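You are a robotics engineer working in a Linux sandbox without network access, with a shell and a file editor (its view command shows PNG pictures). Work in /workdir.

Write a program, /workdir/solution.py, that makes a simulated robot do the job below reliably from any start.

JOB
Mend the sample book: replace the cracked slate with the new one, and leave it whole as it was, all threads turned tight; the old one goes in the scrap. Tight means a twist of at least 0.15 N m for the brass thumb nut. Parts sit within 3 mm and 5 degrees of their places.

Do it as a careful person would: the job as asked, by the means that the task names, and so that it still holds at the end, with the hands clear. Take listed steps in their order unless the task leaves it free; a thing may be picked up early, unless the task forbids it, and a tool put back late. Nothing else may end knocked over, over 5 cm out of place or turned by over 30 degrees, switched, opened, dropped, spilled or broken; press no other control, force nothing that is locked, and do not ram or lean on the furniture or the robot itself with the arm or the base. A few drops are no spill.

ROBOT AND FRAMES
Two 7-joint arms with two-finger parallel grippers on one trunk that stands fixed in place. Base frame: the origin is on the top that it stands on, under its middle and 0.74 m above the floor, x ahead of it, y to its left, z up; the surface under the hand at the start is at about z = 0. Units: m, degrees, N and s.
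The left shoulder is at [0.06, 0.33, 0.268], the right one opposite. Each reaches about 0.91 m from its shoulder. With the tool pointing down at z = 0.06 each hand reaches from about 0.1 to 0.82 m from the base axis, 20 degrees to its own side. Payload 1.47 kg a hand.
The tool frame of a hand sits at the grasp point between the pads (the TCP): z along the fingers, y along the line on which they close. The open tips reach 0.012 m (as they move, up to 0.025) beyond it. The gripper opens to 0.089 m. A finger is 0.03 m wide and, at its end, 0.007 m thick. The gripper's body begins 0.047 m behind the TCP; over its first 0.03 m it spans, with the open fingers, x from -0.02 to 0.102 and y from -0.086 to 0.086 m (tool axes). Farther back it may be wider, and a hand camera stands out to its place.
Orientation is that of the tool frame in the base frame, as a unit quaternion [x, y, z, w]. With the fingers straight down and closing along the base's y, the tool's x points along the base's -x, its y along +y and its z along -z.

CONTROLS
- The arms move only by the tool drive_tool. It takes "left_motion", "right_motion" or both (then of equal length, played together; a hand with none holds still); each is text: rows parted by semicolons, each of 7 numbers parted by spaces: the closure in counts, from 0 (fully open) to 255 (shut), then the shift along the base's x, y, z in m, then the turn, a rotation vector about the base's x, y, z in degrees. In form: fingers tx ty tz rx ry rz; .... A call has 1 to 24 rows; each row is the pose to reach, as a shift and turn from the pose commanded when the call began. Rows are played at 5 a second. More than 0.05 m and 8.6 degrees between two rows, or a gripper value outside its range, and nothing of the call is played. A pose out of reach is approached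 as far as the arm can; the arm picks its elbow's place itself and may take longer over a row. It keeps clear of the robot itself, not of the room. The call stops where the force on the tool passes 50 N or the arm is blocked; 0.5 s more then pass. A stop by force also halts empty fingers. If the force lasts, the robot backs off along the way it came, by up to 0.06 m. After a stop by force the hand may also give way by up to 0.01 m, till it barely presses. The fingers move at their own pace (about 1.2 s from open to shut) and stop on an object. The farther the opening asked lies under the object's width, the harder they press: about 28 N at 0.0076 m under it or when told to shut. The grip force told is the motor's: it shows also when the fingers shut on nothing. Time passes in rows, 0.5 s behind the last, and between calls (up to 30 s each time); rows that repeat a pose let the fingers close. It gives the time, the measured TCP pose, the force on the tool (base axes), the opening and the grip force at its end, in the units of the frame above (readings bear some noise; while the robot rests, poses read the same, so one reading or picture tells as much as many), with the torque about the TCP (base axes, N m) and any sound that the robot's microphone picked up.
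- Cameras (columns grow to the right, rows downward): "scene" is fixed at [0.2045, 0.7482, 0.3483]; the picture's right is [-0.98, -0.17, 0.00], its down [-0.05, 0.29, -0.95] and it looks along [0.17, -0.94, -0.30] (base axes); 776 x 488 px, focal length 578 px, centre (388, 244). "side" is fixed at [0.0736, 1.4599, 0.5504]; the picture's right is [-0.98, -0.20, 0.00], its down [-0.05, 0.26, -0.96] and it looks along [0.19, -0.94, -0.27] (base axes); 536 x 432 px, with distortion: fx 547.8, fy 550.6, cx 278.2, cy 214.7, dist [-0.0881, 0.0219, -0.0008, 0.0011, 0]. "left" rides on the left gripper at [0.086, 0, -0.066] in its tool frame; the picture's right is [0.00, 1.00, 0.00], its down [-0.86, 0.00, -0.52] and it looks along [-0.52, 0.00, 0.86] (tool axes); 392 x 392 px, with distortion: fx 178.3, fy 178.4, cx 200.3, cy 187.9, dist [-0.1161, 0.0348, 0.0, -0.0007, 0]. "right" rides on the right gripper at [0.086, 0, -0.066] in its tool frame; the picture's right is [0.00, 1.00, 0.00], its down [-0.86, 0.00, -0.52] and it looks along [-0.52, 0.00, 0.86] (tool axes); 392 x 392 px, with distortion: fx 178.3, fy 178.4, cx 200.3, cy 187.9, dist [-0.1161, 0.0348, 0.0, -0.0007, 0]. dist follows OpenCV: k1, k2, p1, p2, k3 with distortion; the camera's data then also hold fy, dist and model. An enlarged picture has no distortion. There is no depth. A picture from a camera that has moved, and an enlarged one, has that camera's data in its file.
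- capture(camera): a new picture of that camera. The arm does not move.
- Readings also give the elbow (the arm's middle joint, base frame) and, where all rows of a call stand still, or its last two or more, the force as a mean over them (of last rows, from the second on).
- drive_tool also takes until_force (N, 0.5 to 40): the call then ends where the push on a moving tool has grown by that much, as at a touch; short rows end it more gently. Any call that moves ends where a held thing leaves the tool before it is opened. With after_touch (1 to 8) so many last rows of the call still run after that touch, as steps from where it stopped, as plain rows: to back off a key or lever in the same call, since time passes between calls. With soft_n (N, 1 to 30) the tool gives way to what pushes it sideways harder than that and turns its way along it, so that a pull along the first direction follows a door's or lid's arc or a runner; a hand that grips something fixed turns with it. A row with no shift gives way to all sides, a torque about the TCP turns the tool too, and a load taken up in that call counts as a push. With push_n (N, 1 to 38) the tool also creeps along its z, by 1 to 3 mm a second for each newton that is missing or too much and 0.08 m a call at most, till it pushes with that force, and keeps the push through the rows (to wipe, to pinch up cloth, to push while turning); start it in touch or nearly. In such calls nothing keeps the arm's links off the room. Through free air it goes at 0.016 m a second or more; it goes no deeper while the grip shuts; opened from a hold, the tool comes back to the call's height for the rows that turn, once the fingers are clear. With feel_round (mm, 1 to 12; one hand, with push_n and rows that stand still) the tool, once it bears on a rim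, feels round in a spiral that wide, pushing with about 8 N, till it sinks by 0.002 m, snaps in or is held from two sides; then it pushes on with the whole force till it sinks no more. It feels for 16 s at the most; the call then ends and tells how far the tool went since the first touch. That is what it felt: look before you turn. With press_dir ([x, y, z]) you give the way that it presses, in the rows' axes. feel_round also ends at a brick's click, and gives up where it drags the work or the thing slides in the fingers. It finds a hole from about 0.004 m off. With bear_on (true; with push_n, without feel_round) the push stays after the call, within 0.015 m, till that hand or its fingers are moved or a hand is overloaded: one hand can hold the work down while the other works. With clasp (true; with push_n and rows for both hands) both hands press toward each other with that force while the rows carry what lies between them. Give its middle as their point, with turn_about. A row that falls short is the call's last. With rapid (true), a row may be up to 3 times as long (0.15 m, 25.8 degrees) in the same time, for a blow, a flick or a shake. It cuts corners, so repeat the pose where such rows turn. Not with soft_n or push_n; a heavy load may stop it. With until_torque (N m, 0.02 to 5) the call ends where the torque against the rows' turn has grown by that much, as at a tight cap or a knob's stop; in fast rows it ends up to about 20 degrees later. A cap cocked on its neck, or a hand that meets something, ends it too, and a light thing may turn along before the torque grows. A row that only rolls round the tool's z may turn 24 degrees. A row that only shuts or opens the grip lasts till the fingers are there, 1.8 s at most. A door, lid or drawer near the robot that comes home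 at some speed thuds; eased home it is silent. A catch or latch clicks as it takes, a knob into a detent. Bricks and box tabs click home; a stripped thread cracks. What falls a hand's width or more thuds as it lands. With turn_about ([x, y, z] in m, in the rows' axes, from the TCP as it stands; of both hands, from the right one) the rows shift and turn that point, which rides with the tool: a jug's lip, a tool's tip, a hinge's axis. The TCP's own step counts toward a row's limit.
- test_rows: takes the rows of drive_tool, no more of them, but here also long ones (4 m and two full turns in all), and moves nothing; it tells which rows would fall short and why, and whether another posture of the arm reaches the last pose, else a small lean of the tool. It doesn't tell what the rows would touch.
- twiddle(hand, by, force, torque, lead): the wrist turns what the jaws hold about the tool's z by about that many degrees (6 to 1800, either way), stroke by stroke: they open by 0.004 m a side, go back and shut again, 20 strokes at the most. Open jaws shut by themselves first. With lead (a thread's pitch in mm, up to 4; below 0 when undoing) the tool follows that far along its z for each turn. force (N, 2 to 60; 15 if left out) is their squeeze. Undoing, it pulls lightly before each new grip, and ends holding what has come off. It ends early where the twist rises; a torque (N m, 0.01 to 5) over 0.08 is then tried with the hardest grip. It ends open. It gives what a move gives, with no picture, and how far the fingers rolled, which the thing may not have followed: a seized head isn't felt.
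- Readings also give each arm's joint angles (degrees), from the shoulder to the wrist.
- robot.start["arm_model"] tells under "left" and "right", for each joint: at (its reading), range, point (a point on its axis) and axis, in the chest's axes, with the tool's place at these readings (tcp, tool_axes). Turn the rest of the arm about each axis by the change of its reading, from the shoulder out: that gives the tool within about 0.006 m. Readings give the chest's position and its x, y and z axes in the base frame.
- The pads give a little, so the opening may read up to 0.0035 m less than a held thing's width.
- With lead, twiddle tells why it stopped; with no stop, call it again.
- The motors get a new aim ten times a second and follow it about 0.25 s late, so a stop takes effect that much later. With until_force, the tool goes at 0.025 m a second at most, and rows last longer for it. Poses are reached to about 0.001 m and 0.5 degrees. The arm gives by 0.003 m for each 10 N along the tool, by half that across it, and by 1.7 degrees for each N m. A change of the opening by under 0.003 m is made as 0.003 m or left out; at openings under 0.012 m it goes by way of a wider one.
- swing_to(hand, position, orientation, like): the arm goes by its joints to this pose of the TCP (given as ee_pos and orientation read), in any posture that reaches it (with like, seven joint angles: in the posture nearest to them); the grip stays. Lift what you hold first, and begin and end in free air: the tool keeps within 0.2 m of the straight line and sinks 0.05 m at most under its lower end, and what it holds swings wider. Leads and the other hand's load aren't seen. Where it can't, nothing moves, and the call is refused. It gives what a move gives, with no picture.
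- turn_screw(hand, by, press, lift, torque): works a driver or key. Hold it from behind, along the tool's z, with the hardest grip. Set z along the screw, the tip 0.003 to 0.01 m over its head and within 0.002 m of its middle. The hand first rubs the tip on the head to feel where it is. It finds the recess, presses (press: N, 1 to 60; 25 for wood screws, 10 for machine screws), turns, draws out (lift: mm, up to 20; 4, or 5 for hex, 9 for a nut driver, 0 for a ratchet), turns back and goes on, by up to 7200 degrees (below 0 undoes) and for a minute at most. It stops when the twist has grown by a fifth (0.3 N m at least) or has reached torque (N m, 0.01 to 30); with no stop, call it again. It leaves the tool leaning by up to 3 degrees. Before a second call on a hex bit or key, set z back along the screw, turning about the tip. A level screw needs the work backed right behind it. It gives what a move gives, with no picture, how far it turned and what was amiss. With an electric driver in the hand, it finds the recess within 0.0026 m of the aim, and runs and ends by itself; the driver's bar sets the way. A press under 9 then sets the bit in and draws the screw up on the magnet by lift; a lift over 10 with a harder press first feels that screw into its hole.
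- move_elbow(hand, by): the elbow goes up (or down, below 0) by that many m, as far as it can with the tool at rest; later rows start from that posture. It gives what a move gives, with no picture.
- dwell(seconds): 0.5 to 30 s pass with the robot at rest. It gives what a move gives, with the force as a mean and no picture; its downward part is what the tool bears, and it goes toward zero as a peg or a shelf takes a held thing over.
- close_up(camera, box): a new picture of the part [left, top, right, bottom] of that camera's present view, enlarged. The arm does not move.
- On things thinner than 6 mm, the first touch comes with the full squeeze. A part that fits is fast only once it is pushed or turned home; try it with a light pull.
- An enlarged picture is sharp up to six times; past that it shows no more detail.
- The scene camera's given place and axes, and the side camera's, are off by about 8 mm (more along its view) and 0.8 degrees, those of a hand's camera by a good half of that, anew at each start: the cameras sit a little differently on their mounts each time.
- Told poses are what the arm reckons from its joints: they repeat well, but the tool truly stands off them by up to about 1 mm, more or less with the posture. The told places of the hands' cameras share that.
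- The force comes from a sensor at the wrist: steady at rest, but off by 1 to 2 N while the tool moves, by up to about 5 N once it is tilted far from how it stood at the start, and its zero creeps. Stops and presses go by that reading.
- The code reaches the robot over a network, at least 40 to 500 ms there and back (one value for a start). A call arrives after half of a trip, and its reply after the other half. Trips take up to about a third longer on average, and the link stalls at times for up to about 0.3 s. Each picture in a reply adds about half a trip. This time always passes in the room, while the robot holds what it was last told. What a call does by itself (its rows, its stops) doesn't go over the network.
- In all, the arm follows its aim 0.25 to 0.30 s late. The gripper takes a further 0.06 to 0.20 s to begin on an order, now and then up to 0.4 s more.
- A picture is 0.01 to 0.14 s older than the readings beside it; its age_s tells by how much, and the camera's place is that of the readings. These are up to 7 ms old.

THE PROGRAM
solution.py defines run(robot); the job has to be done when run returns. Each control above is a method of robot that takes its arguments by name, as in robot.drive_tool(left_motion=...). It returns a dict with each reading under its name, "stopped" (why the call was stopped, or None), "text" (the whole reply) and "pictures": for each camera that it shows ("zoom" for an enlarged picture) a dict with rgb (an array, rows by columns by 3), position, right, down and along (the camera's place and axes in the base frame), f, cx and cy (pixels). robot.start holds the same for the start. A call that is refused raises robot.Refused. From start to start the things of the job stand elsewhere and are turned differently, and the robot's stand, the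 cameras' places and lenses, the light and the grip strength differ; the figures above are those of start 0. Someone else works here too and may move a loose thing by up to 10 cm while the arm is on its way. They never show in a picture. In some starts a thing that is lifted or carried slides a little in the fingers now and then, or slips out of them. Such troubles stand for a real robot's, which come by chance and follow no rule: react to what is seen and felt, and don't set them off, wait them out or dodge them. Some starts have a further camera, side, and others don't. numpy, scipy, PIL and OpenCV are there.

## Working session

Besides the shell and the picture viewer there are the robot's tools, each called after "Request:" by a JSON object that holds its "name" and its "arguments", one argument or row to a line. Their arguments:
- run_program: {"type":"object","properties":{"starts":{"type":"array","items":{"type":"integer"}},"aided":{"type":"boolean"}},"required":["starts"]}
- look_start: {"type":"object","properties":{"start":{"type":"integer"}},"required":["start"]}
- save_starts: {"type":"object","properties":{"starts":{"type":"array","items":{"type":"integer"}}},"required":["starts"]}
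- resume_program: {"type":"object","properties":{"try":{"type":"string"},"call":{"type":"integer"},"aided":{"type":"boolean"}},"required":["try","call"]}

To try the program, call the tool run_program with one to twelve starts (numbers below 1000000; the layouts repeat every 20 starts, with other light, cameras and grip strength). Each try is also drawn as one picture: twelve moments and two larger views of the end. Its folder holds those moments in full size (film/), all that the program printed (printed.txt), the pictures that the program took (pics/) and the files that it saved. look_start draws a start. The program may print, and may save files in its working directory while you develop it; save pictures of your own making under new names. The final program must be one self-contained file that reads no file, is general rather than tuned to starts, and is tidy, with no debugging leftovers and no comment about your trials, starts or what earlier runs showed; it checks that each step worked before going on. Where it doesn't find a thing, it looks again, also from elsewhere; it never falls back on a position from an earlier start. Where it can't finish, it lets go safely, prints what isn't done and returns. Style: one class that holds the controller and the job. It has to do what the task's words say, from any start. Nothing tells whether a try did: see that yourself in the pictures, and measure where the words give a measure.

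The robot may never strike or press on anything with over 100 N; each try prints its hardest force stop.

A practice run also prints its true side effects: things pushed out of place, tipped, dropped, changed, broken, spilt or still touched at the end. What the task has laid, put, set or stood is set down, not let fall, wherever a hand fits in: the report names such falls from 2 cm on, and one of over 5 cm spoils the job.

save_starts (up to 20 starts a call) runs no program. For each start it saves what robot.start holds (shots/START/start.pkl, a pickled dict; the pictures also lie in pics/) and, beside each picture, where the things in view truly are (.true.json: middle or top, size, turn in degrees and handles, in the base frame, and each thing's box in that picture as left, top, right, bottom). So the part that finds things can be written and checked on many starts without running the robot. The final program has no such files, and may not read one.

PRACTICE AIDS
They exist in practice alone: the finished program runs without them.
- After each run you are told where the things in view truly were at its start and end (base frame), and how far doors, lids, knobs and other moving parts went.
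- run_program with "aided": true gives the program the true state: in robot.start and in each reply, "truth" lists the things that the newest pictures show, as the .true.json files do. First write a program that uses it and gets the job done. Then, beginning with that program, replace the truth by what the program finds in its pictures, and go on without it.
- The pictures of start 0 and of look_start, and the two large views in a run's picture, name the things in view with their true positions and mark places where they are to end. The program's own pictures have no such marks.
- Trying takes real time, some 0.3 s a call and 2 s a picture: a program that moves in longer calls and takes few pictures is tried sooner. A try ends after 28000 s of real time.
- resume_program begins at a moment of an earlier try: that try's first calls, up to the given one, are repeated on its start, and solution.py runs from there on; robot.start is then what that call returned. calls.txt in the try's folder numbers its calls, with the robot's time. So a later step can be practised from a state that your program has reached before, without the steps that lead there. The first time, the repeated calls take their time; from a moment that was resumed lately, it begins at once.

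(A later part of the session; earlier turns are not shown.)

```bash
cd /workdir && sed -n 420,800p main.py
```

```text
            pixels = np.clip(self.project(view, hull), -3000, 3000).astype(np.int32)
            cv2.fillConvexPoly(mask, cv2.convexHull(pixels), 0.0)
        return mask

    def clear_for(self, view, thing):
        """The pixels in which neither the hand nor what it holds hides the thing."""
        if self.held is None or self.held is thing:
            return view.clear
        length, width, depth = SIZE[self.held.shape]
        box = np.vstack([self.corners(length + 0.008, width + 0.004, z) for z in (0.001, -depth)])
        return view.clear * self.uncovered(view, [self.carry(self.tool() @ self.in_hand, box)])

    @staticmethod
    def likeness(colours, colour, spread):
        """From 0 to 1, how nearly the pixels are of this colour, in light or in shade."""
        hue = np.linalg.norm(colours[..., :2] - colour[:2], axis=-1) / spread
        shade = (colours[..., 2] - colour[2]) / (0.3 + 2 * spread)
        return (1 / (1 + hue ** 4 + shade ** 4)).astype(np.float32)

    def bare_table(self, view):
        return self.likeness(view.colours, np.array([0.0, 0.0, -0.15]), 0.1)

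    def paper(self, view):
        return self.likeness(view.colours, PAPER, 0.09) * (view.colours[..., 2] > -0.3)

    def coloured_like(self, view, thing):
        if thing.colour is None:
            return 1 - np.maximum(self.paper(view), self.bare_table(view))
        if thing is self.nut:
            red, blue, light = cv2.split(view.colours)
            return np.clip(5 * (0.25 * np.maximum(light, 0) - blue - 0.5 * red) - 0.9, 0, 1)
        return self.likeness(view.colours, thing.colour, 0.06 + 0.25 * np.linalg.norm(thing.colour[:2]))

    # ------------------------------------------------------------------ finding things in a picture

    def stencils(self, shape, yaw, cell):
        """Weights, on a grid of this cell, for a thing's own colour and for the paper of its label."""
        length, width, _ = SIZE[shape]
        half = math.ceil((math.hypot(length, width) / 2 + 0.014) / cell)
        x, y = np.mgrid[-half:half + 1, -half:half + 1] * cell
        cos, sin = math.cos(math.radians(yaw)), math.sin(math.radians(yaw))
        x, y = cos * x + sin * y, cos * y - sin * x
        outside = np.hypot(x, y) - length / 2 if shape == 'nut' else np.maximum(abs(x) - length / 2, abs(y) - width / 2)
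        label = (abs(x - LABEL_CENTRE[0]) < LABEL_SIZE[0] / 2) & (abs(y) < LABEL_SIZE[1] / 2) & (shape == 'plate')
        body, ring = (outside < 0) & ~label, (outside > 0.002) & (outside < 0.012)
        own = body / body.sum() - ring / ring.sum()
        if shape != 'plate':
            return [np.float32(own)]
        return [np.float32(0.6 * own), np.float32(0.4 * (label / label.sum() - body / body.sum()))]

    def candidates(self, view, thing, centre, span, height, count=1):
        """The likeliest poses of a thing that lies level at this height within span of centre."""
        cell = 0.0015 if thing.shape == 'nut' else 0.002 if span < 0.1 else 0.003
        half = math.ceil((span + SIZE[thing.shape][0] / 2) / cell)
        grid = np.moveaxis(np.mgrid[-half:half + 1, -half:half + 1], 0, -1) * cell + centre
        pixels = self.project(view, np.dstack([grid, np.full(grid.shape[:2], height)]))
        clear = self.clear_for(view, thing)
        layers = [self.sample(np.float32((layer - 0.5) * clear), pixels)
                  for layer in (self.coloured_like(view, thing), self.paper(view))]
        best, best_yaw = np.full(grid.shape[:2], -1.0), np.zeros(grid.shape[:2])
        for yaw in range(0, {'plate': 360, 'tray': 180, 'nut': 1}[thing.shape], 4):
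            score = sum(cv2.filter2D(layer, -1, stencil, borderType=cv2.BORDER_CONSTANT)
                        for layer, stencil in zip(layers, self.stencils(thing.shape, yaw, cell)))
            best_yaw[score > best], best = yaw, np.maximum(best, score)
        best[np.linalg.norm(grid - centre, axis=2) > span] = -1
        poses = []
        while len(poses) < count and best.max() > 0.3:
            peak = np.unravel_index(np.argmax(best), best.shape)
            poses.append(self.frame((*grid[peak], height), best_yaw[peak]))
            best[np.linalg.norm(grid - grid[peak], axis=2) < 0.05] = -1
        return poses

    @staticmethod
    def rectangle(length, width, spacing, spare):
        """Points along a rectangle's sides, but for its corners; their outward normals; their sides' numbers."""
        points, normals, sides = [], [], []
        for side, (x, y) in enumerate(((1, 0), (-1, 0), (0, 1), (0, -1))):
            run = width if x else length
            for along in np.linspace(spare - run / 2, run / 2 - spare, round(run / spacing)):
                points.append((x * length / 2 + along * y, y * width / 2 + along * x, 0.0))
                normals.append((x, y, 0.0))
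                sides.append(side)
        return np.array(points), np.array(normals), np.array(sides)

    def edges(self, view, shape, pose):
        """A shape's edges in this view: points, the ways from their plain side across them, and their numbers.

        A plate and the nut are traced from the top face out to the outline (edges 0 to 3), a plate only where
        no wall shows and also in to its label (4 to 7). The tray is traced from the table in to its silhouette.
        """
        length, width, depth = SIZE[shape]
        if shape == 'nut':
            angles = np.radians(np.arange(-45, 315, 5))
            outward = np.column_stack([np.cos(angles), np.sin(angles), np.zeros(len(angles))])
            return outward * length / 2, outward, np.arange(len(angles)) * 4 // len(angles)
        rim, outward, sides = self.rectangle(length, width, 0.003, 0.004 if shape == 'plate' else 0.014)
        sight = (np.linalg.inv(pose) @ self.camera(view))[:3, 3] - rim
        wall = np.sum(sight * outward, axis=1) / sight[:, 2]
        rim[wall > 0, 2] = -depth
        if shape == 'tray':
            return rim, -outward, sides
        sharp = wall < 0.06
        label, from_label, label_sides = self.rectangle(*LABEL_SIZE, 0.002, 0.003)
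        return (np.vstack([rim[sharp], label + LABEL_CENTRE]), np.vstack([outward[sharp], -from_label]),
                np.r_[sides[sharp], label_sides + 4])

    def trace(self, view, thing, pose, reach):
        """Where each edge of the thing truly lies in the view, sought within reach of where the pose puts it."""
        points, ways, edges = self.edges(view, thing.shape, pose)
        tangents, steps = np.cross(ways, (0, 0, 1.0)), np.linspace(-reach, reach, 41)
        lines = points[:, None] + steps[:, None] * ways[:, None]
        strands = [self.project(view, self.carry(pose, lines + side * tangents[:, None]))
                   for side in (0.0, -0.0007, 0.0007)]
        visible = self.sample(self.clear_for(view, thing), strands[0])[:, 4:21].min(1) > 0.99
        colours, rgb = (sum(self.sample(image, strand) for strand in strands) / 3 for image in (view.colours, view.rgb))
        weights = (1, 1, {'plate': 1.0, 'nut': 0.6, 'tray': 0.0}[thing.shape])
        departed = np.linalg.norm((colours - colours[:, :4].mean(1, keepdims=True)) * weights, axis=2) > 0.18
        first = np.argmax(departed, axis=1)[:, None]
        slope = np.linalg.norm(np.gradient(cv2.GaussianBlur(rgb, (7, 1), 1.5), axis=1), axis=2)
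        per_step = np.linalg.norm(strands[0][:, 21] - strands[0][:, 20], axis=1)[:, None]
        index = np.arange(len(steps))
        slope *= abs(index - first) <= 2 + 2.5 / per_step
        slope = np.maximum(slope - 0.5 * slope.max(1, keepdims=True), 0) + 1e-9
        offsets = (slope * steps).sum(1) / slope.sum(1)
        seen = self.project(view, self.carry(pose, points + offsets[:, None] * ways))
        along = strands[2][:, 20] - strands[1][:, 20]
        across = np.column_stack([-along[:, 1], along[:, 0]]) / (np.linalg.norm(along, axis=1)[:, None] + 1e-9)
        across *= np.sign(np.sum(across * (strands[0][:, 21] - strands[0][:, 20]), axis=1))[:, None]
        found = visible & departed.any(1)
        return SimpleNamespace(points=points[found], edges=edges[found], seen=seen[found], across=across[found],
                               visible=np.bincount(edges[visible], minlength=8))

    def misfit(self, view, marks, pose, bleed, camera=None):
        """Pixels from the traced edges to the pose's, where outline and label may each bleed a little."""
        pixels = self.project(view, self.carry(pose, marks.points), camera)
        return np.sum((pixels - marks.seen) * marks.across, axis=1) + bleed[marks.edges // 4]

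    @staticmethod
    def solve(misfits, start, slack, scale):
        """The values, each within about its slack of zero, that make most misfits small against scale."""
        def residuals(values):
            return np.r_[scale * np.arcsinh(misfits(values) / scale), values / slack]

        return least_squares(residuals, start, x_scale='jac', max_nfev=30).x

    def align(self, views, thing, guess, height_slack, tilt_slack):
        """The pose near guess that best lays the thing's edges on the views'; each edge's points that match and show."""
        plate = thing.shape == 'plate'
        tilt_slack = math.radians(tilt_slack if plate else 0.01)
        slack = np.array([1, 1, height_slack, tilt_slack, tilt_slack, 1e-4 if thing.shape == 'nut' else 1, 0.3, 0.3])

        def misfits(trial):
            pose = guess @ self.nudge(trial)
            return np.concatenate([self.misfit(view, marks, pose, trial[6:]) for view, marks in zip(views, traces)])

        change = np.zeros(8)
        for reach in (0.005 if thing.shape == 'nut' else 0.008, 0.005, 0.003, 0.002):
            traces = [self.trace(view, thing, guess @ self.nudge(change), reach) for view in views]
            edges = np.concatenate([marks.edges for marks in traces])
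            if len(edges) < 16:
                return guess, np.zeros(8), np.ones(8)
            change = self.solve(misfits, change, slack, 100 * reach)
        matched = np.bincount(edges[abs(misfits(change)) < (1.3 if plate else 2.0)], minlength=8)
        return guess @ self.nudge(change), matched, sum(marks.visible for marks in traces)

    def fit(self, view, thing, guess, height_slack=0.004, tilt_slack=1.5):
        """The thing's pose near guess, from its edges in one view; None if they do not match."""
        pose, matched, visible = self.align([view], thing, guess, height_slack, tilt_slack)
        confirmed, share = (matched >= 4) & (matched >= 0.4 * visible), matched.sum() / visible.sum()
        if share < 0.6 or np.sum(~confirmed & (visible >= 8)) > 1:
            return None
        if thing.shape == 'plate':
            end_known = confirmed[:2].any() or (thing is self.held and (confirmed[2:6].all() or share > 0.8))
            placed = end_known and confirmed[4:6].any() and confirmed[[2, 3, 6, 7]].sum() >= 2
            return pose if placed and confirmed.sum() >= 5 else None
        return pose if confirmed.sum() >= 3 or (thing is self.held and confirmed.sum() >= 2) else None

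    def colour_of(self, view, thing, pose):
        """A plate's colour, taken beside its label."""
        points = [[(x, y, 0) for x in np.linspace(-0.075, 0.045, 25)] for y in (-0.018, 0.018)]
        pixels = self.project(view, self.carry(pose, points))
        clear = self.sample(self.clear_for(view, thing), pixels) > 0.99
        return np.median(self.sample(view.colours, pixels)[clear], axis=0) if clear.any() else np.zeros(3)

    def claimed(self, pose, thing):
        """Whether another thing that could be mistaken for this one is known to lie there."""
        return any(other is not self.held and (thing.colour is None or other.colour is thing.colour)
                   and self.gap(pose, other.pose, axes=2) < 0.04 for other in self.others(thing))

    def measure(self, view, thing, guess, span=0.04):
        """The pose, in an enlarged view, of a thing that lies about level at or near guess; None if there is none."""
        def starts():
            yield guess
            for height in (guess[2, 3], *((0.03, 0.055, NUT_TOP) if thing is self.nut else ())):
                for pose in self.candidates(view, thing, guess[:2, 3], span, height):
                    yield from (pose, pose @ self.frame((0, 0, 0), 180))

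        for start in starts():
            pose = self.fit(view, thing, start)
            if pose is None or self.claimed(pose, thing):
                continue
            if thing.shape != 'plate':
                return pose
            colour = self.colour_of(view, thing, pose)
            if thing.colour is None and abs(pose[2, 3] - guess[2, 3]) < 0.007:
                thing.colour = colour
            if thing.colour is not None and np.linalg.norm((colour - thing.colour)[:2]) < 0.16:
                return pose
        return None

    def evidence(self, view, thing):
        """For each pixel 1 if it shows the thing's colour, 0 if that cannot be told, and else -1."""
        alike = [self.carry(other.pose, self.vertices(other.shape))
                 for other in self.others(thing) if other.colour is thing.colour]
        own, label = self.coloured_like(view, thing), self.paper(view) * (thing.shape == 'plate')
        if thing is self.nut:
            own = np.maximum(own, self.likeness(view.colours, BRASS_ON_BLUE, 0.15))
        return (own - (1 - own) * (1 - label)) * view.clear * self.uncovered(view, alike)

    def silhouette_pose(self, views, thing, place):
        """The pose, however tilted, in which a thing near place best covers its colour in several views; or None.

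        Which face is up shows only on a nut that stands about on its rim, by its collar.
        """
        depth = SIZE[thing.shape][2]
        body = self.vertices(thing.shape) + (0, 0, depth / 2)
        layers = [self.evidence(view, thing) for view in views]
        grid = np.moveaxis(np.mgrid[-0.2:0.2:0.003, -0.2:0.2:0.003, 0.002:0.11:0.003], 0, -1) + (*place[:2, 3], 0)
        votes = sum(self.sample(layer, self.project(view, grid.reshape(len(grid), -1, 3)))
                    for view, layer in zip(views, layers))
        blobs, count = ndimage.label(votes.reshape(grid.shape[:3]) > 1.5)
        if not count:
            return None
        blob = grid[blobs == np.argmax(np.bincount(blobs[blobs > 0]))]
        along = np.linalg.svd(blob - blob.mean(0), full_matrices=False)[2][0]
        start = self.frame(blob.mean(0), math.degrees(math.atan2(along[1], along[0])))

        def covered(change, row_sums):
            points = self.carry(start @ self.nudge(change), body)
            buried = 1e6 * max(0.0, -0.001 - points[:, 2].min())
            return buried + sum(self.enclosed(sums, self.project(view, points)) for view, sums in zip(views, row_sums))

        def settle(change):
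            simplex = change + np.vstack([np.zeros(6), np.diag([0.005] * 3 + [0.2] * 3)])
            return minimize(covered, change, (against,), method='Nelder-Mead',
                            options={'initial_simplex': simplex, 'maxfev': 300})

        against = [-np.cumsum(layer, axis=1) for layer in layers]
        leans = [(0, 0)] + [(lean * math.cos(way), lean * math.sin(way)) for way in np.radians(range(0, 360, 60))
                            for lean in (0.6, 1.3, *[2.3] * (thing is self.nut))]
        rough = sorted((settle(np.r_[0, 0, 0, lean, 0]) for lean in leans), key=lambda result: result.fun)
        best = min((settle(result.x) for result in rough[:5]), key=lambda result: result.fun)
        area = covered(best.x, [np.cumsum(view.clear, axis=1) for view in views])
        if -best.fun <= (0.2 if thing is self.nut else 0.4) * area:
            return None
        pose = start @ self.nudge(best.x)
        if pose[2, 2] < 0 and (thing is not self.nut or self.tilt(pose) < ON_RIM):
            pose = pose @ FINGERS_DOWN
        return pose @ self.frame((0, 0, depth / 2))

    def refine(self, views, plate, rough):
        """A plate's pose, made closer by its edges in several views, and whether it shows no label."""
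        pose, matched, visible = max((self.align(views, plate, rough @ self.frame((0, 0, 0), way), 0.005, 15.0)
                                      for way in (0, 180)), key=lambda result: result[1].sum())
        trusted = matched[:4].sum() > 0.5 * visible[:4].sum() and self.gap(pose, rough) < 0.01
        return pose if trusted else rough, matched[4:].sum() < 0.25 * visible[4:].sum()

    @staticmethod
    def enclosed(row_sums, pixels):
        """The sum of an image, given summed along its rows, over the convex hull of pixels."""
        hull = cv2.convexHull(np.float32(pixels))[:, 0]
        hull = np.roll(hull, -np.argmin(hull[:, 1]), axis=0)
        bottom, (height, width) = np.argmax(hull[:, 1]), row_sums.shape
        rows = np.arange(max(0, math.ceil(hull[0, 1])), min(height, math.ceil(hull[bottom, 1])))
        sides = [np.interp(rows, side[:, 1], side[:, 0]) for side in (hull[:bottom + 1], np.vstack([hull[bottom:], hull[:1]])[::-1])]
        left, right = (row_sums[rows, np.clip(np.rint(edge).astype(int), 0, width - 1)]
                       for edge in (np.minimum(*sides), np.maximum(*sides)))
        return float(np.sum(right - left))

    # ------------------------------------------------------------------ the map of the table

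    @staticmethod
    def map_points():
        return np.stack(np.meshgrid(MAP_X, MAP_Y, [0.0], indexing='ij'), -1)[:, :, 0]

    @staticmethod
    def on_map(layer, xy):
        index = np.rint((xy - (MAP_X[0], MAP_Y[0])) / CELL).astype(int)
        return layer[np.clip(index[..., 0], 0, len(MAP_X) - 1), np.clip(index[..., 1], 0, len(MAP_Y) - 1)]

    @staticmethod
    def clearance(blocked):
        return cv2.distanceTransform(np.uint8(~blocked), cv2.DIST_L2, 5) * CELL

    def others(self, thing):
        return [other for other in self.things if other is not thing and other.pose is not None]

    def footprint(self, thing, margin=0.0):
        length, width, _ = BACK_SIZE if thing is self.top else SIZE[thing.shape]
        local = self.carry(np.linalg.inv(self.level(thing.pose)), self.map_points())
        return (abs(local[..., 0]) < length / 2 + margin) & (abs(local[..., 1]) < width / 2 + margin)

    def taken(self, but, margin=0.0):
        """The cells under the things of the job, other than one."""
        return np.any([self.footprint(thing, margin) for thing in self.others(but)], axis=0)

    def pegs(self):
        """The post and the pin as boxes: the pose of the top face and the size of each."""
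        book = self.level(self.top.pose, 0.0)
        return [(book @ self.frame((x, 0, top)), (width, width, top))
                for x, width, top in ((POST_X, POST_WIDTH, POST_TOP), (PIN_X, PIN_WIDTH, PIN_TOP))]

    def room(self, points, but):
        """The distance from each point to the things of the job, other than one; below 0 inside them."""
        length, width, depth = SIZE['tray']
        under_top = self.top.pose[2, 3] - SIZE['plate'][2]
        boxes = self.pegs() + [(self.level(self.top.pose, BACK_SIZE[2]), BACK_SIZE),
                               (self.level(self.top.pose, under_top), (*SIZE['plate'][:2], under_top))]
        for side in (-0.5, 0.5):
            boxes += [(self.tray.pose @ self.frame((side * (length - TRAY_WALL), 0, 0)), (TRAY_WALL, width, depth)),
                      (self.tray.pose @ self.frame((0, side * (width - TRAY_WALL), 0)), (length, TRAY_WALL, depth))]
        boxes += [(thing.pose, SIZE[thing.shape]) for thing in self.others(but) if thing is not self.tray]
        nearest = np.inf
        for pose, size in boxes:
            excess = abs(self.carry(np.linalg.inv(pose), points) + (0, 0, size[2] / 2)) - np.array(size) / 2
            distance = np.linalg.norm(np.maximum(excess, 0), axis=-1) + np.minimum(excess.max(-1), 0)
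            nearest = np.minimum(nearest, distance)
        return nearest

    def hand_room(self, tool, opening, but):
        """The least distance from the hand to the things, other than one; 0 where it would touch the table."""
        tip = self.finger_reach(opening)
        points = [(x, y, -0.047) for x in np.linspace(-0.02, 0.102, 16) for y in np.linspace(-0.06, 0.06, 16)]
        for back in np.linspace(0, tip + 0.047, 18):
            thickness = np.interp(back, (0.005, 0.007, 0.04, 0.05), (0.007, 0.0155, 0.0155, 0.022))
            points += [(x, side * (opening / 2 + y), tip - back)
                       for x in np.linspace(-0.015, 0.015, 7) for y in (0.001, thickness) for side in (-1, 1)]
        points = self.carry(tool, points)
        return self.room(points, but).min() if points[:, 2].min() > 0 else 0.0

    def goals(self, thing):
        """The poses, all as good, in which a thing is to end."""
        if thing is self.nut:
            post = self.level(self.top.pose, NUT_TOP) @ self.frame((POST_X, 0, 0))
            return [post @ self.frame((0, 0, 0), yaw) for yaw in range(0, 360, 30)]
        if thing is self.cracked_slate:
            floor = self.level(self.tray.pose, TRAY_FLOOR + SIZE['plate'][2])
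            return [floor @ self.frame((x, y, 0), yaw) for x, y in ((0, 0), (0.015, 0), (-0.015, 0)) for yaw in (0, 180)]
        return [self.shifted(self.top.pose, z=SIZE['plate'][2])]

    def delivers(self, thing, hold, stance, spare=0.0):
        """The goals of a thing that the arm reaches in a stance, if hold is the tool's pose in the thing's frame."""
        return [goal for goal in self.goals(thing) if self.reaches(goal @ hold, stance, spare)]

    def free_spot(self, thing):
        """A pose in which to lay the held thing down: roomy, near, and handy for taking it on to its goal."""
        room = self.clearance(~self.free | self.taken(thing) | self.footprint(self.top, BOOK_BERTH))
        headroom = self.clearance(self.tall | self.footprint(self.top))
        length, width, depth = SIZE[thing.shape]
        needs = [(x, y) for x in np.linspace(-length / 2, length / 2, 5) for y in (-width / 2, width / 2)]
        needs += [(x, side * (width / 2 + 0.018)) for x in (-0.015, 0.015) for side in (-1, 1)]
        body = [(x, y) for x in (-0.035, 0.035, 0.105) for y in (-0.08, 0.0, 0.08)]
        spots = self.map_points()[::2, ::2, :2].reshape(-1, 2)
        spots = spots[(self.on_map(room, spots) > width / 2) & (spots[:, 0] > TRUNK_KEEP_OUT)]
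        lying = self.level(FINGERS_DOWN @ self.in_hand)
        onward = [(way, stance) for way in (0, 180) for stance in REACH if not self.needs_turning(thing)
                  and self.delivers(thing, self.frame((0, 0, 0), way), stance)] or [(0, 0), (180, 0)]
        best_cost, best = np.inf, None
        for yaw in range(0, 360, 10):
            offset = self.frame((0, 0, 0), yaw) @ lying
            tools = spots - offset[:2, 3]
            space = np.minimum(
                self.on_map(room, spots[:, None] + np.array(needs) @ offset[:2, :2].T).min(1),
                self.on_map(headroom, tools[:, None] + np.array(body) @ self.frame((0, 0, 0), yaw)[:2, :2].T).min(1) + 0.015)
            handy = np.any([self.leeway(spots, self.yaw(offset) + way, stance) > 0.02 + END_GRIP * thing.inverted
                            for way, stance in onward], axis=0)
            leeway = self.leeway(tools, yaw, self.stance)
            cost = (np.linalg.norm(tools - self.aim[:2, 3], axis=1) + 0.0005 * abs(self.wrap(yaw - self.yaw(self.aim)))
                    - 8 * np.minimum(space, 0.04) - 3 * np.minimum(leeway, 0.06) + 1.0 * ~handy)
            cost[(space < 0.02) | (leeway <= 0.02)] = np.inf
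            if cost.min() < best_cost:
```

```bash
cd /workdir && sed -n 800,1180p main.py
```

```text
            if cost.min() < best_cost:
                best_cost, best = cost.min(), self.frame((*spots[np.argmin(cost)], depth), self.yaw(offset))
        if best is None:
            raise RuntimeError('there is no room to lay the %s down' % thing.name)
        return best

    # ------------------------------------------------------------------ looking for things

    def lookouts(self):
        """High tool poses from which the camera sees the whole of the table's front."""
        lean = self.nudge(np.radians([0, 0, 0, 0, 10, 0]))
        ahead = [self.upright((0.36, y), 0.44, 0.0) @ lean for y in (-0.17, 0.1, -0.45)]
        return ahead + [pose @ self.frame((-0.04, 0, 0.06), turn) for pose, turn in zip(ahead, (40, -40, 40))]

    def sightings(self, view, thing, height):
        """Where a wide view seems to show a thing that lies at this height."""
        return [pose for pose in self.candidates(view, thing, np.array([0.33, -0.17]), 0.52, height, count=3)
                if not self.claimed(pose, thing)]

    def survey(self):
        """Find the book, the new slate and the tray, and map the bare table."""
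        wanted = [(self.top, COVER_TOP), (self.new_slate, SIZE['plate'][2]), (self.tray, SIZE['tray'][2])]
        for number, lookout in enumerate(self.lookouts()):
            self.travel(lookout)
            view = self.look()
            self.free |= self.sample(self.bare_table(view) * view.clear, self.project(view, self.map_points())) > 0.5
            for thing, height in wanted:
                for guess in self.sightings(view, thing, height) if thing.pose is None else []:
                    pose = self.measure(self.look(guess, thing.shape, 0.03), thing, guess)
                    if pose is not None and abs(pose[2, 3] - height) < 0.025:
                        thing.pose = self.level(pose, height)
                        break
            if number >= 2 and all(thing.pose is not None for thing, _ in wanted):
                break
        for thing, _ in wanted:
            if thing.pose is None:
                raise RuntimeError('the %s is nowhere to be seen' % thing.name)
        self.free = cv2.morphologyEx(np.uint8(self.free), cv2.MORPH_CLOSE, np.ones((3, 3), np.uint8)) > 0
        self.free |= self.taken(None, 0.025)
        self.tall = ~self.free & ~self.footprint(self.top, 0.07)

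    def note(self, thing, pose):
        """Remember a thing's measured pose; gives how far that is from the one before."""
        moved = self.gap(pose, thing.pose, axes=2)
        if thing is self.top or thing is self.tray:
            thing.pose = self.level(pose, thing.pose[2, 3])
        elif self.tilt(pose) < (ASKEW if thing is self.nut else 2.5):
            resting = SIZE[thing.shape][2]
            thing.pose = self.level(pose, resting if pose[2, 3] < resting + 0.0025 else None)
        else:
            thing.pose = pose
        return moved

    def confirm(self, thing, guess):
        """Measure a thing near guess in a close view. False if it is not seen or one view cannot settle it.

        A thing that leans can look like a level one afloat, so that is believed only on the book's post.
        """
        pose = self.measure(self.look(guess, thing.shape), thing, guess)
        if pose is None:
            return False
        if thing is not self.top and thing is not self.tray:
            seat, play = (self.goals(thing)[0], 0.005) if thing is self.nut else (self.top.pose, 0.01)
            if pose[2, 3] > TRAY_FLOOR + SIZE[thing.shape][2] + 0.003 and self.gap(pose, seat, axes=2) > play:
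                return False
        self.note(thing, pose)
        thing.inverted = thing.inverted and thing is self.nut
        return True

    def review_neighbours(self, thing):
        """Measure anew, from where the hand is, the things next to one: they may have been pushed."""
        for other in self.others(thing):
            if self.gap(other.pose, thing.pose, axes=2) < 0.15:
                self.confirm(other, other.pose)

    def examine(self, thing, place):
        """Look at a place from three sides in turn, to make a thing out near it. False if it is not there."""
        distance, azimuth = self.polar(place[:2, 3])
        views = []
        for wrist in (0.0, -75.0, 75.0):
            self.travel(self.from_polar(np.clip(distance, 0.24, 0.6), azimuth, 0.22, wrist))
            views.append(self.look(place, thing.shape, 0.1))
            pose = self.measure(views[-1], thing, place, span=0.12)
            if pose is not None and self.confirm(thing, pose):
                return True
        pose = None if thing is self.top or thing is self.tray else self.silhouette_pose(views, thing, place)
        if pose is None:
            return False
        if thing is not self.nut:
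            pose, thing.inverted = self.refine(views, thing, pose)
        self.note(thing, pose)
        return True

    def search(self, thing):
        """Find a thing that is not as it was: near its last place, then from high up, then beside the others."""
        self.take_stance(0)
        self.set_opening(FULL_OPENING)
        if self.examine(thing, thing.pose):
            return
        for lookout in self.lookouts():
            self.travel(lookout)
            places = self.sightings(self.look(), thing, thing.pose[2, 3])
            if any(self.examine(thing, place) for place in sorted(places, key=lambda pose: self.gap(pose, thing.pose))):
                return
        places = [self.at_height(other.pose, thing.pose[2, 3]) for other in self.others(thing)]
        if not any(self.examine(thing, place) for place in places + [thing.pose]):
            raise LookupError('the %s is nowhere to be seen' % thing.name)

    def calibrate(self):
        """Work out how the hand's camera truly sits, from pictures of the cover taken all round."""
        cover, sightings = self.top, []
        distance, azimuth = self.polar(cover.pose[:2, 3])
        distance = np.clip(distance, REACH[0][0] + 0.01, REACH[0][1] - 0.04)
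        for wrist, aside in ((-75, 0.04), (-25, -0.05), (25, 0.05), (75, -0.04)):
            self.travel(self.from_polar(distance, azimuth + math.degrees(aside / distance), 0.18, wrist))
            view = self.look(cover.pose, 'plate', 0.03)
            pose = self.measure(view, cover, cover.pose)
            if pose is not None and self.gap(pose, cover.pose) < 0.025:
                sightings.append((view, self.trace(view, cover, pose, 0.002)))
        if len(sightings) < 3:
            self.search(cover)
            return False

        def unpack(values):
            return self.nudge(values[:6]), cover.pose @ self.nudge([*values[6:8], 0, 0, 0, values[8]])

        def misfits(values):
            error, pose = unpack(values)
            return [self.misfit(view, marks, pose, values[9:], view.told @ error) for view, marks in sightings]

        values, slack = np.zeros(11), np.repeat([0.02, 1.0, 0.3], [6, 3, 2])
        for scale in (5.0, 0.3):
            values = self.solve(lambda trial: np.concatenate(misfits(trial)), values, slack, scale)
        if max(np.median(abs(misfit)) for misfit in misfits(values)) > 0.7:
            self.search(cover)
            return False
        self.mount_error, cover.pose = unpack(values)
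        return True

    def locate(self, thing):
        """Hover over a thing and measure its pose; look round for it if it is not as it was."""
        for _ in range(3):
            grips = self.grips(thing)
            if not grips:
                break
            stance, grip = grips[0]
            self.take_stance(stance)
            self.travel(self.upright(grip[:2, 3], HOVER_HEIGHT, self.yaw(grip)))
            before = thing.pose
            if not self.confirm(thing, before):
                break
            if self.gap(thing.pose, before, axes=2) < 0.02:
                return
        self.search(thing)

    def locate_past_load(self, thing, yaw, aside):
        """Measure the book's or the tray's pose from beside it, past the load, with the tool at about this yaw."""
        room, headroom = self.clearance(self.taken(self.held)), self.clearance(self.tall)

        def cost(tool):
            xy = tool[:2, 3]
            return (self.gap(tool, self.aim) - 10 * min(self.on_map(room, xy), 0.045)
                    - 10 * min(self.on_map(headroom, xy), 0.12) + 10 * (not self.reaches(tool, self.stance, 0.003)))

        for _ in range(3):
            way = 180 * (abs(self.wrap(yaw - self.yaw(thing.pose))) > 90)
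            over = self.upright(thing.pose[:2, 3], CARRY_HEIGHT, self.yaw(thing.pose) + way)
            beside = [over @ self.frame((back, side * aside, 0)) for back in (-0.025, 0.01) for side in (-1, 1)]
            self.travel(min(beside[:2] if any(self.reaches(tool, self.stance, 0.003) for tool in beside[:2])
                            else beside, key=cost))
            view = self.look(thing.pose, thing.shape)
            pose = self.measure(view, thing, thing.pose)
            if pose is not None:
                pose = self.fit(view, thing, self.level(pose, thing.pose[2, 3]), height_slack=0.0005, tilt_slack=0.2)
            if pose is None:
                break
            if self.note(thing, pose) < 0.02:
                return
        self.lay_aside()
        self.search(thing)
        raise RuntimeError('the %s was not where it had been' % thing.name)

    def inspect_load(self):
        """Measure how the held thing sits in the fingers, in which it may have slid. False if it cannot be made out."""
        guess = self.tool() @ self.in_hand
        view = self.look(guess, self.held.shape, 0.012)
        for slide in sorted(np.arange(-7, 8) * 0.06 * SIZE[self.held.shape][0], key=abs):
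            start = self.tool() @ self.frame((slide, 0, 0)) @ self.in_hand
            pose = self.fit(view, self.held, start, height_slack=0.003 if self.held.shape == 'plate' else 0.001)
            if pose is not None and self.gap(pose, start) < 0.015:
                self.in_hand = np.linalg.inv(self.tool()) @ pose
                if self.tilt(self.in_hand) < 1.5:
                    self.in_hand = FINGERS_DOWN @ self.level(FINGERS_DOWN @ self.in_hand)
                return True
        return False

    # ------------------------------------------------------------------ taking things up

    def grips(self, thing):
        """The stances and tool poses in which the arm could hold a thing, the handiest first.

        A plate is best held by its middle, unless only another hold gets it into the scrap tray;
        one that has to be turned over, by the end far from the camera. A nut that has to be turned is
        best held at the pads' edge far from the camera and, if it stands on its rim, facing the camera.
        """
        pose, height = thing.pose, GRIP_HEIGHT[thing.shape]
        scrap = thing is self.cracked_slate and thing is not self.top
        to_turn = self.needs_turning(thing) and not scrap and (thing is self.nut or self.is_aside(thing))
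        if thing is self.nut:
            middle, askew = self.carry(pose, (0, 0, -SIZE['nut'][2] / 2)), self.tilt(pose) > ASKEW
            facing = math.degrees(math.atan2(pose[1, 2], pose[0, 2]))
            options = [(abs(x - RIM_GRIP * to_turn) + 10 * shy + 0.05 * (askew and to_turn and turn > 0),
                        self.frame(middle, facing + turn) @ self.frame((x, 0, SIZE['nut'][2] / 2 + height + shy)))
                       for x in ((0.0, RIM_GRIP, -0.013, 0.013) if askew or to_turn else (0.0,)) for shy in (0.0, 0.003)
                       for turn in range(0, 360, 180 if askew else 15)]
        else:
            options = [(abs(x + END_GRIP * to_turn) + 10 * shy,
                        pose @ self.frame((0, 0, 0), way) @ self.frame((x, 0, height + shy)))
                       for x in np.linspace(-END_GRIP, END_GRIP, 9) for shy in (0.0, 0.003) for way in (0, 180)]
        ranked = []
        for (cost, over), stance in itertools.product(options, REACH):
            grip = over @ FINGERS_DOWN
            leeway = self.leeway(grip[:2, 3], self.yaw(grip), stance)
            if leeway >= 0:
                hold = np.linalg.inv(self.level(pose)) @ self.level(grip)
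                relayed = stance != 0 if to_turn else not self.delivers(thing, hold, stance)
                wrist = math.radians(self.yaw(grip) - self.polar(grip[:2, 3])[1])
                cost += (0.07 if scrap else 0.008) * relayed + 0.002 * (stance != self.stance) + 0.003 * abs(stance)
                cost += 0.002 * (1 - math.cos(wrist)) - 0.01 * leeway + 0.05 * (leeway == 0)
                ranked.append((cost + 0.02 * self.on_map(self.tall, self.carry(grip, (0.1, 0, 0))[:2]), stance, grip))
        return [(stance, grip) for _, stance, grip in sorted(ranked, key=lambda option: option[0])]

    def needs_turning(self, thing):
        return thing.inverted or (thing is self.nut and self.tilt(thing.pose) > ON_RIM)

    def clear_grip(self, thing):
        """The handiest stance, tool pose and opening at which the fingers have room; None if they have none."""
        width = SIZE[thing.shape][1]
        if self.tilt(thing.pose) < 50 or thing is self.nut:
            for (stance, grip), opening in itertools.product(self.grips(thing), (OPENING[thing.shape], width + 0.007)):
                if (self.hand_room(grip, opening, thing) > 0.0015 * (1 + self.misses)
                        and self.hand_room(grip, width, thing) > 0):
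                    return stance, grip, opening
        return None

    def drag_free(self, thing):
        """Slide a thing that leaves the fingers no room away from its neighbours, by pressing on its top.

        A plate that leans sideways is pressed on its upper edge, lest the fingertips slide down its face.
        """
        length, width, depth = SIZE[thing.shape]
        outline = self.carry(thing.pose, self.rectangle(length, width, 0.01, 0.0)[0]) * (1, 1, 0) + (0, 0, depth / 2)
        unknown = self.clearance(~self.free)
        uphill = np.sign(thing.pose[2, 1]) * (abs(thing.pose[2, 1]) > 0.17)
        crest = self.frame(self.carry(thing.pose, (0, uphill * width / 2, 0)), self.yaw(thing.pose))

        def freedom(shift):
            paths = outline + np.linspace(0.25, 1, 4)[:, None, None] * shift
            return np.minimum(self.room(paths, thing), self.on_map(unknown, paths[..., :2])).min(1).sum()

        def touch_at(turn):
            inset = 0.002 + 0.008 * abs(math.sin(math.radians(turn)))
            return crest @ self.frame((0, -uphill * inset, self.finger_reach(0.0)), turn) @ FINGERS_DOWN

        shifts = [0.045 * self.frame((0, 0, 0), yaw)[:3, 0] for yaw in range(0, 360, 15)]
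        options = [(freedom(shift) + 3 * min(self.hand_room(touch, 0.0, thing), 0.004) - 0.002 * abs(stance),
                    stance, touch, shift)
                   for shift in sorted(shifts, key=freedom)[-6:] for touch in map(touch_at, range(0, 360, 30))
                   for stance in REACH if self.reaches(touch, stance) and self.reaches(self.shifted(touch, *shift), stance)]
        if not options:
            raise RuntimeError('the %s is out of reach' % thing.name)
        _, stance, touch, shift = max(options, key=lambda option: option[0])
        self.take_stance(stance)
        self.travel(self.at_height(touch, HOVER_HEIGHT))
        self.set_opening(0.0)
        if (not self.move(self.shifted(touch, z=0.02), step=0.005, until_force=5.0)
                and self.move(self.at_height(touch, self.finger_reach(0.0) + 0.002), step=0.0025, until_force=3.0)):
            self.play([self.aim] * 8, push_n=7.0)
            self.play(self.line(self.shifted(self.aim, *shift), 0.0019, 6.0), push_n=7.0)
            thing.pose = self.level(self.shifted(thing.pose, *shift), depth)
        self.rise()
        self.set_opening(OPENING[thing.shape])
        self.misses = 0

    def lower_open_hand(self, stance, grip, opening, thing):
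        """Bring the open fingers down either side of a thing."""
        self.take_stance(stance)
        self.travel(self.at_height(grip, max(HOVER_HEIGHT, grip[2, 3] + 0.03)))
        self.set_opening(opening)
        self.move(grip @ self.frame((0, 0, -0.025)))
        if self.move(grip, step=0.005, until_force=5.0) and self.gap(self.tool(), grip) > 0.003:
            if self.misses > 1:
                self.awkward.append((stance, grip))
            raise RuntimeError('the fingers met something on the way to the %s' % thing.name)

    def close_on(self, thing):
        self.set_opening(0.0)
        if not self.holds(thing):
            raise RuntimeError('the fingers missed the %s' % thing.name)

    def take_up(self, thing):
        """Count a thing as held, and no longer as part of the book."""
        self.held, self.in_hand = thing, np.linalg.inv(self.tool()) @ thing.pose
        if thing is self.top:
            self.top = self.thing('sample', 'plate', None, self.shifted(thing.pose, z=-SIZE['plate'][2]))
            self.things.append(self.top)

    def lift(self):
        """Raise the load just clear of the post, gently while anything may catch it; let go if it is caught."""
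        thing, start = self.held, self.aim
        body = self.carry(start @ self.in_hand, self.vertices(thing.shape))
        needed = POST_TOP + 0.012 - body[:, 2].min()
        gently = needed if self.room(body, thing).min() < 0.015 else min(needed, 0.01)
        if gently > 0.003 and self.move(self.shifted(start, z=gently), step=0.005, until_force=7.0):
            self.let_go()
            raise RuntimeError('the %s is caught' % thing.name)
        self.rise(start[2, 3] + needed)

    def pick(self, thing):
        """Take a thing that has just been located and lift it, or else make room to take it."""
        if thing is self.nut and self.on_post():
            return self.unscrew()
        if self.misses or self.clear_grip(thing) is None:
            self.review_neighbours(thing)
        choice = self.clear_grip(thing)
        if choice is None and thing is self.top:
            raise RuntimeError('the fingers have no room at the book')
        if choice is None:
            return self.drag_free(thing)
        self.misses += thing is not self.top
        self.lower_open_hand(*choice, thing)
        unloaded = self.force()
        self.close_on(thing)
        self.misses = 0
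        x, y, _ = (self.force() - unloaded) / SIDE_STIFFNESS
        self.take_up(thing)
        self.move(self.shifted(self.aim, x, y, 0.002))
        self.lift()

    # ------------------------------------------------------------------ putting things down

    def let_go(self):
        thing, self.held = self.held, None
        thing.pose = self.level(self.tool() @ self.in_hand)
        self.set_opening(OPENING[thing.shape])
        self.move(self.aim @ self.frame((0, 0, -0.025)), step=0.008)
        self.rise()

    def carry_over(self, pose):
        """Bring the load level over a pose, no lower than it is carried now."""
        tool = pose @ np.linalg.inv(self.in_hand)
        self.travel(self.at_height(tool, max(CARRY_HEIGHT, self.aim[2, 3])))

    def lay_down(self, lying):
        """Lay the held thing down in a level pose. False if something is in the way."""
        self.carry_over(lying)
        clear = 0.012 if self.inspect_load() else 0.04
        goal = self.level(self.tool() @ self.in_hand, lying[2, 3]) @ np.linalg.inv(self.in_hand)
        self.move(self.shifted(goal, z=0.045))
        if not self.move(self.shifted(goal, z=clear), step=0.005, until_force=3.0):
            if not self.move(self.shifted(goal, z=-0.007), step=0.0015, until_force=3.0):
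                raise RuntimeError('the %s found nothing to rest on' % self.held.name)
        if self.tool()[2, 3] > goal[2, 3] + clear / 2:
            self.lift()
            return False
        self.let_go()
        return True

    def tip_down(self):
        """Lower a load that is not level till it or the fingers touch the table, and let it settle."""
        thing = self.held
        lowest = self.carry(self.aim @ self.in_hand, self.vertices(thing.shape))[:, 2].min()
        ground = self.shifted(self.aim, z=-lowest)
        if not self.move(self.shifted(ground, z=0.025), step=0.005, until_force=5.0):
            self.move(self.shifted(ground, z=-0.008), step=0.002, until_force=3.0)
        self.let_go()
        thing.pose = self.at_height(thing.pose, SIZE[thing.shape][2])

    def turning_place(self, start, end, distances, wrists):
        """The upright tool pose on the table with most room to lay the hand out from start to end along its x."""
        room = self.clearance(~self.free | self.taken(self.held))
```

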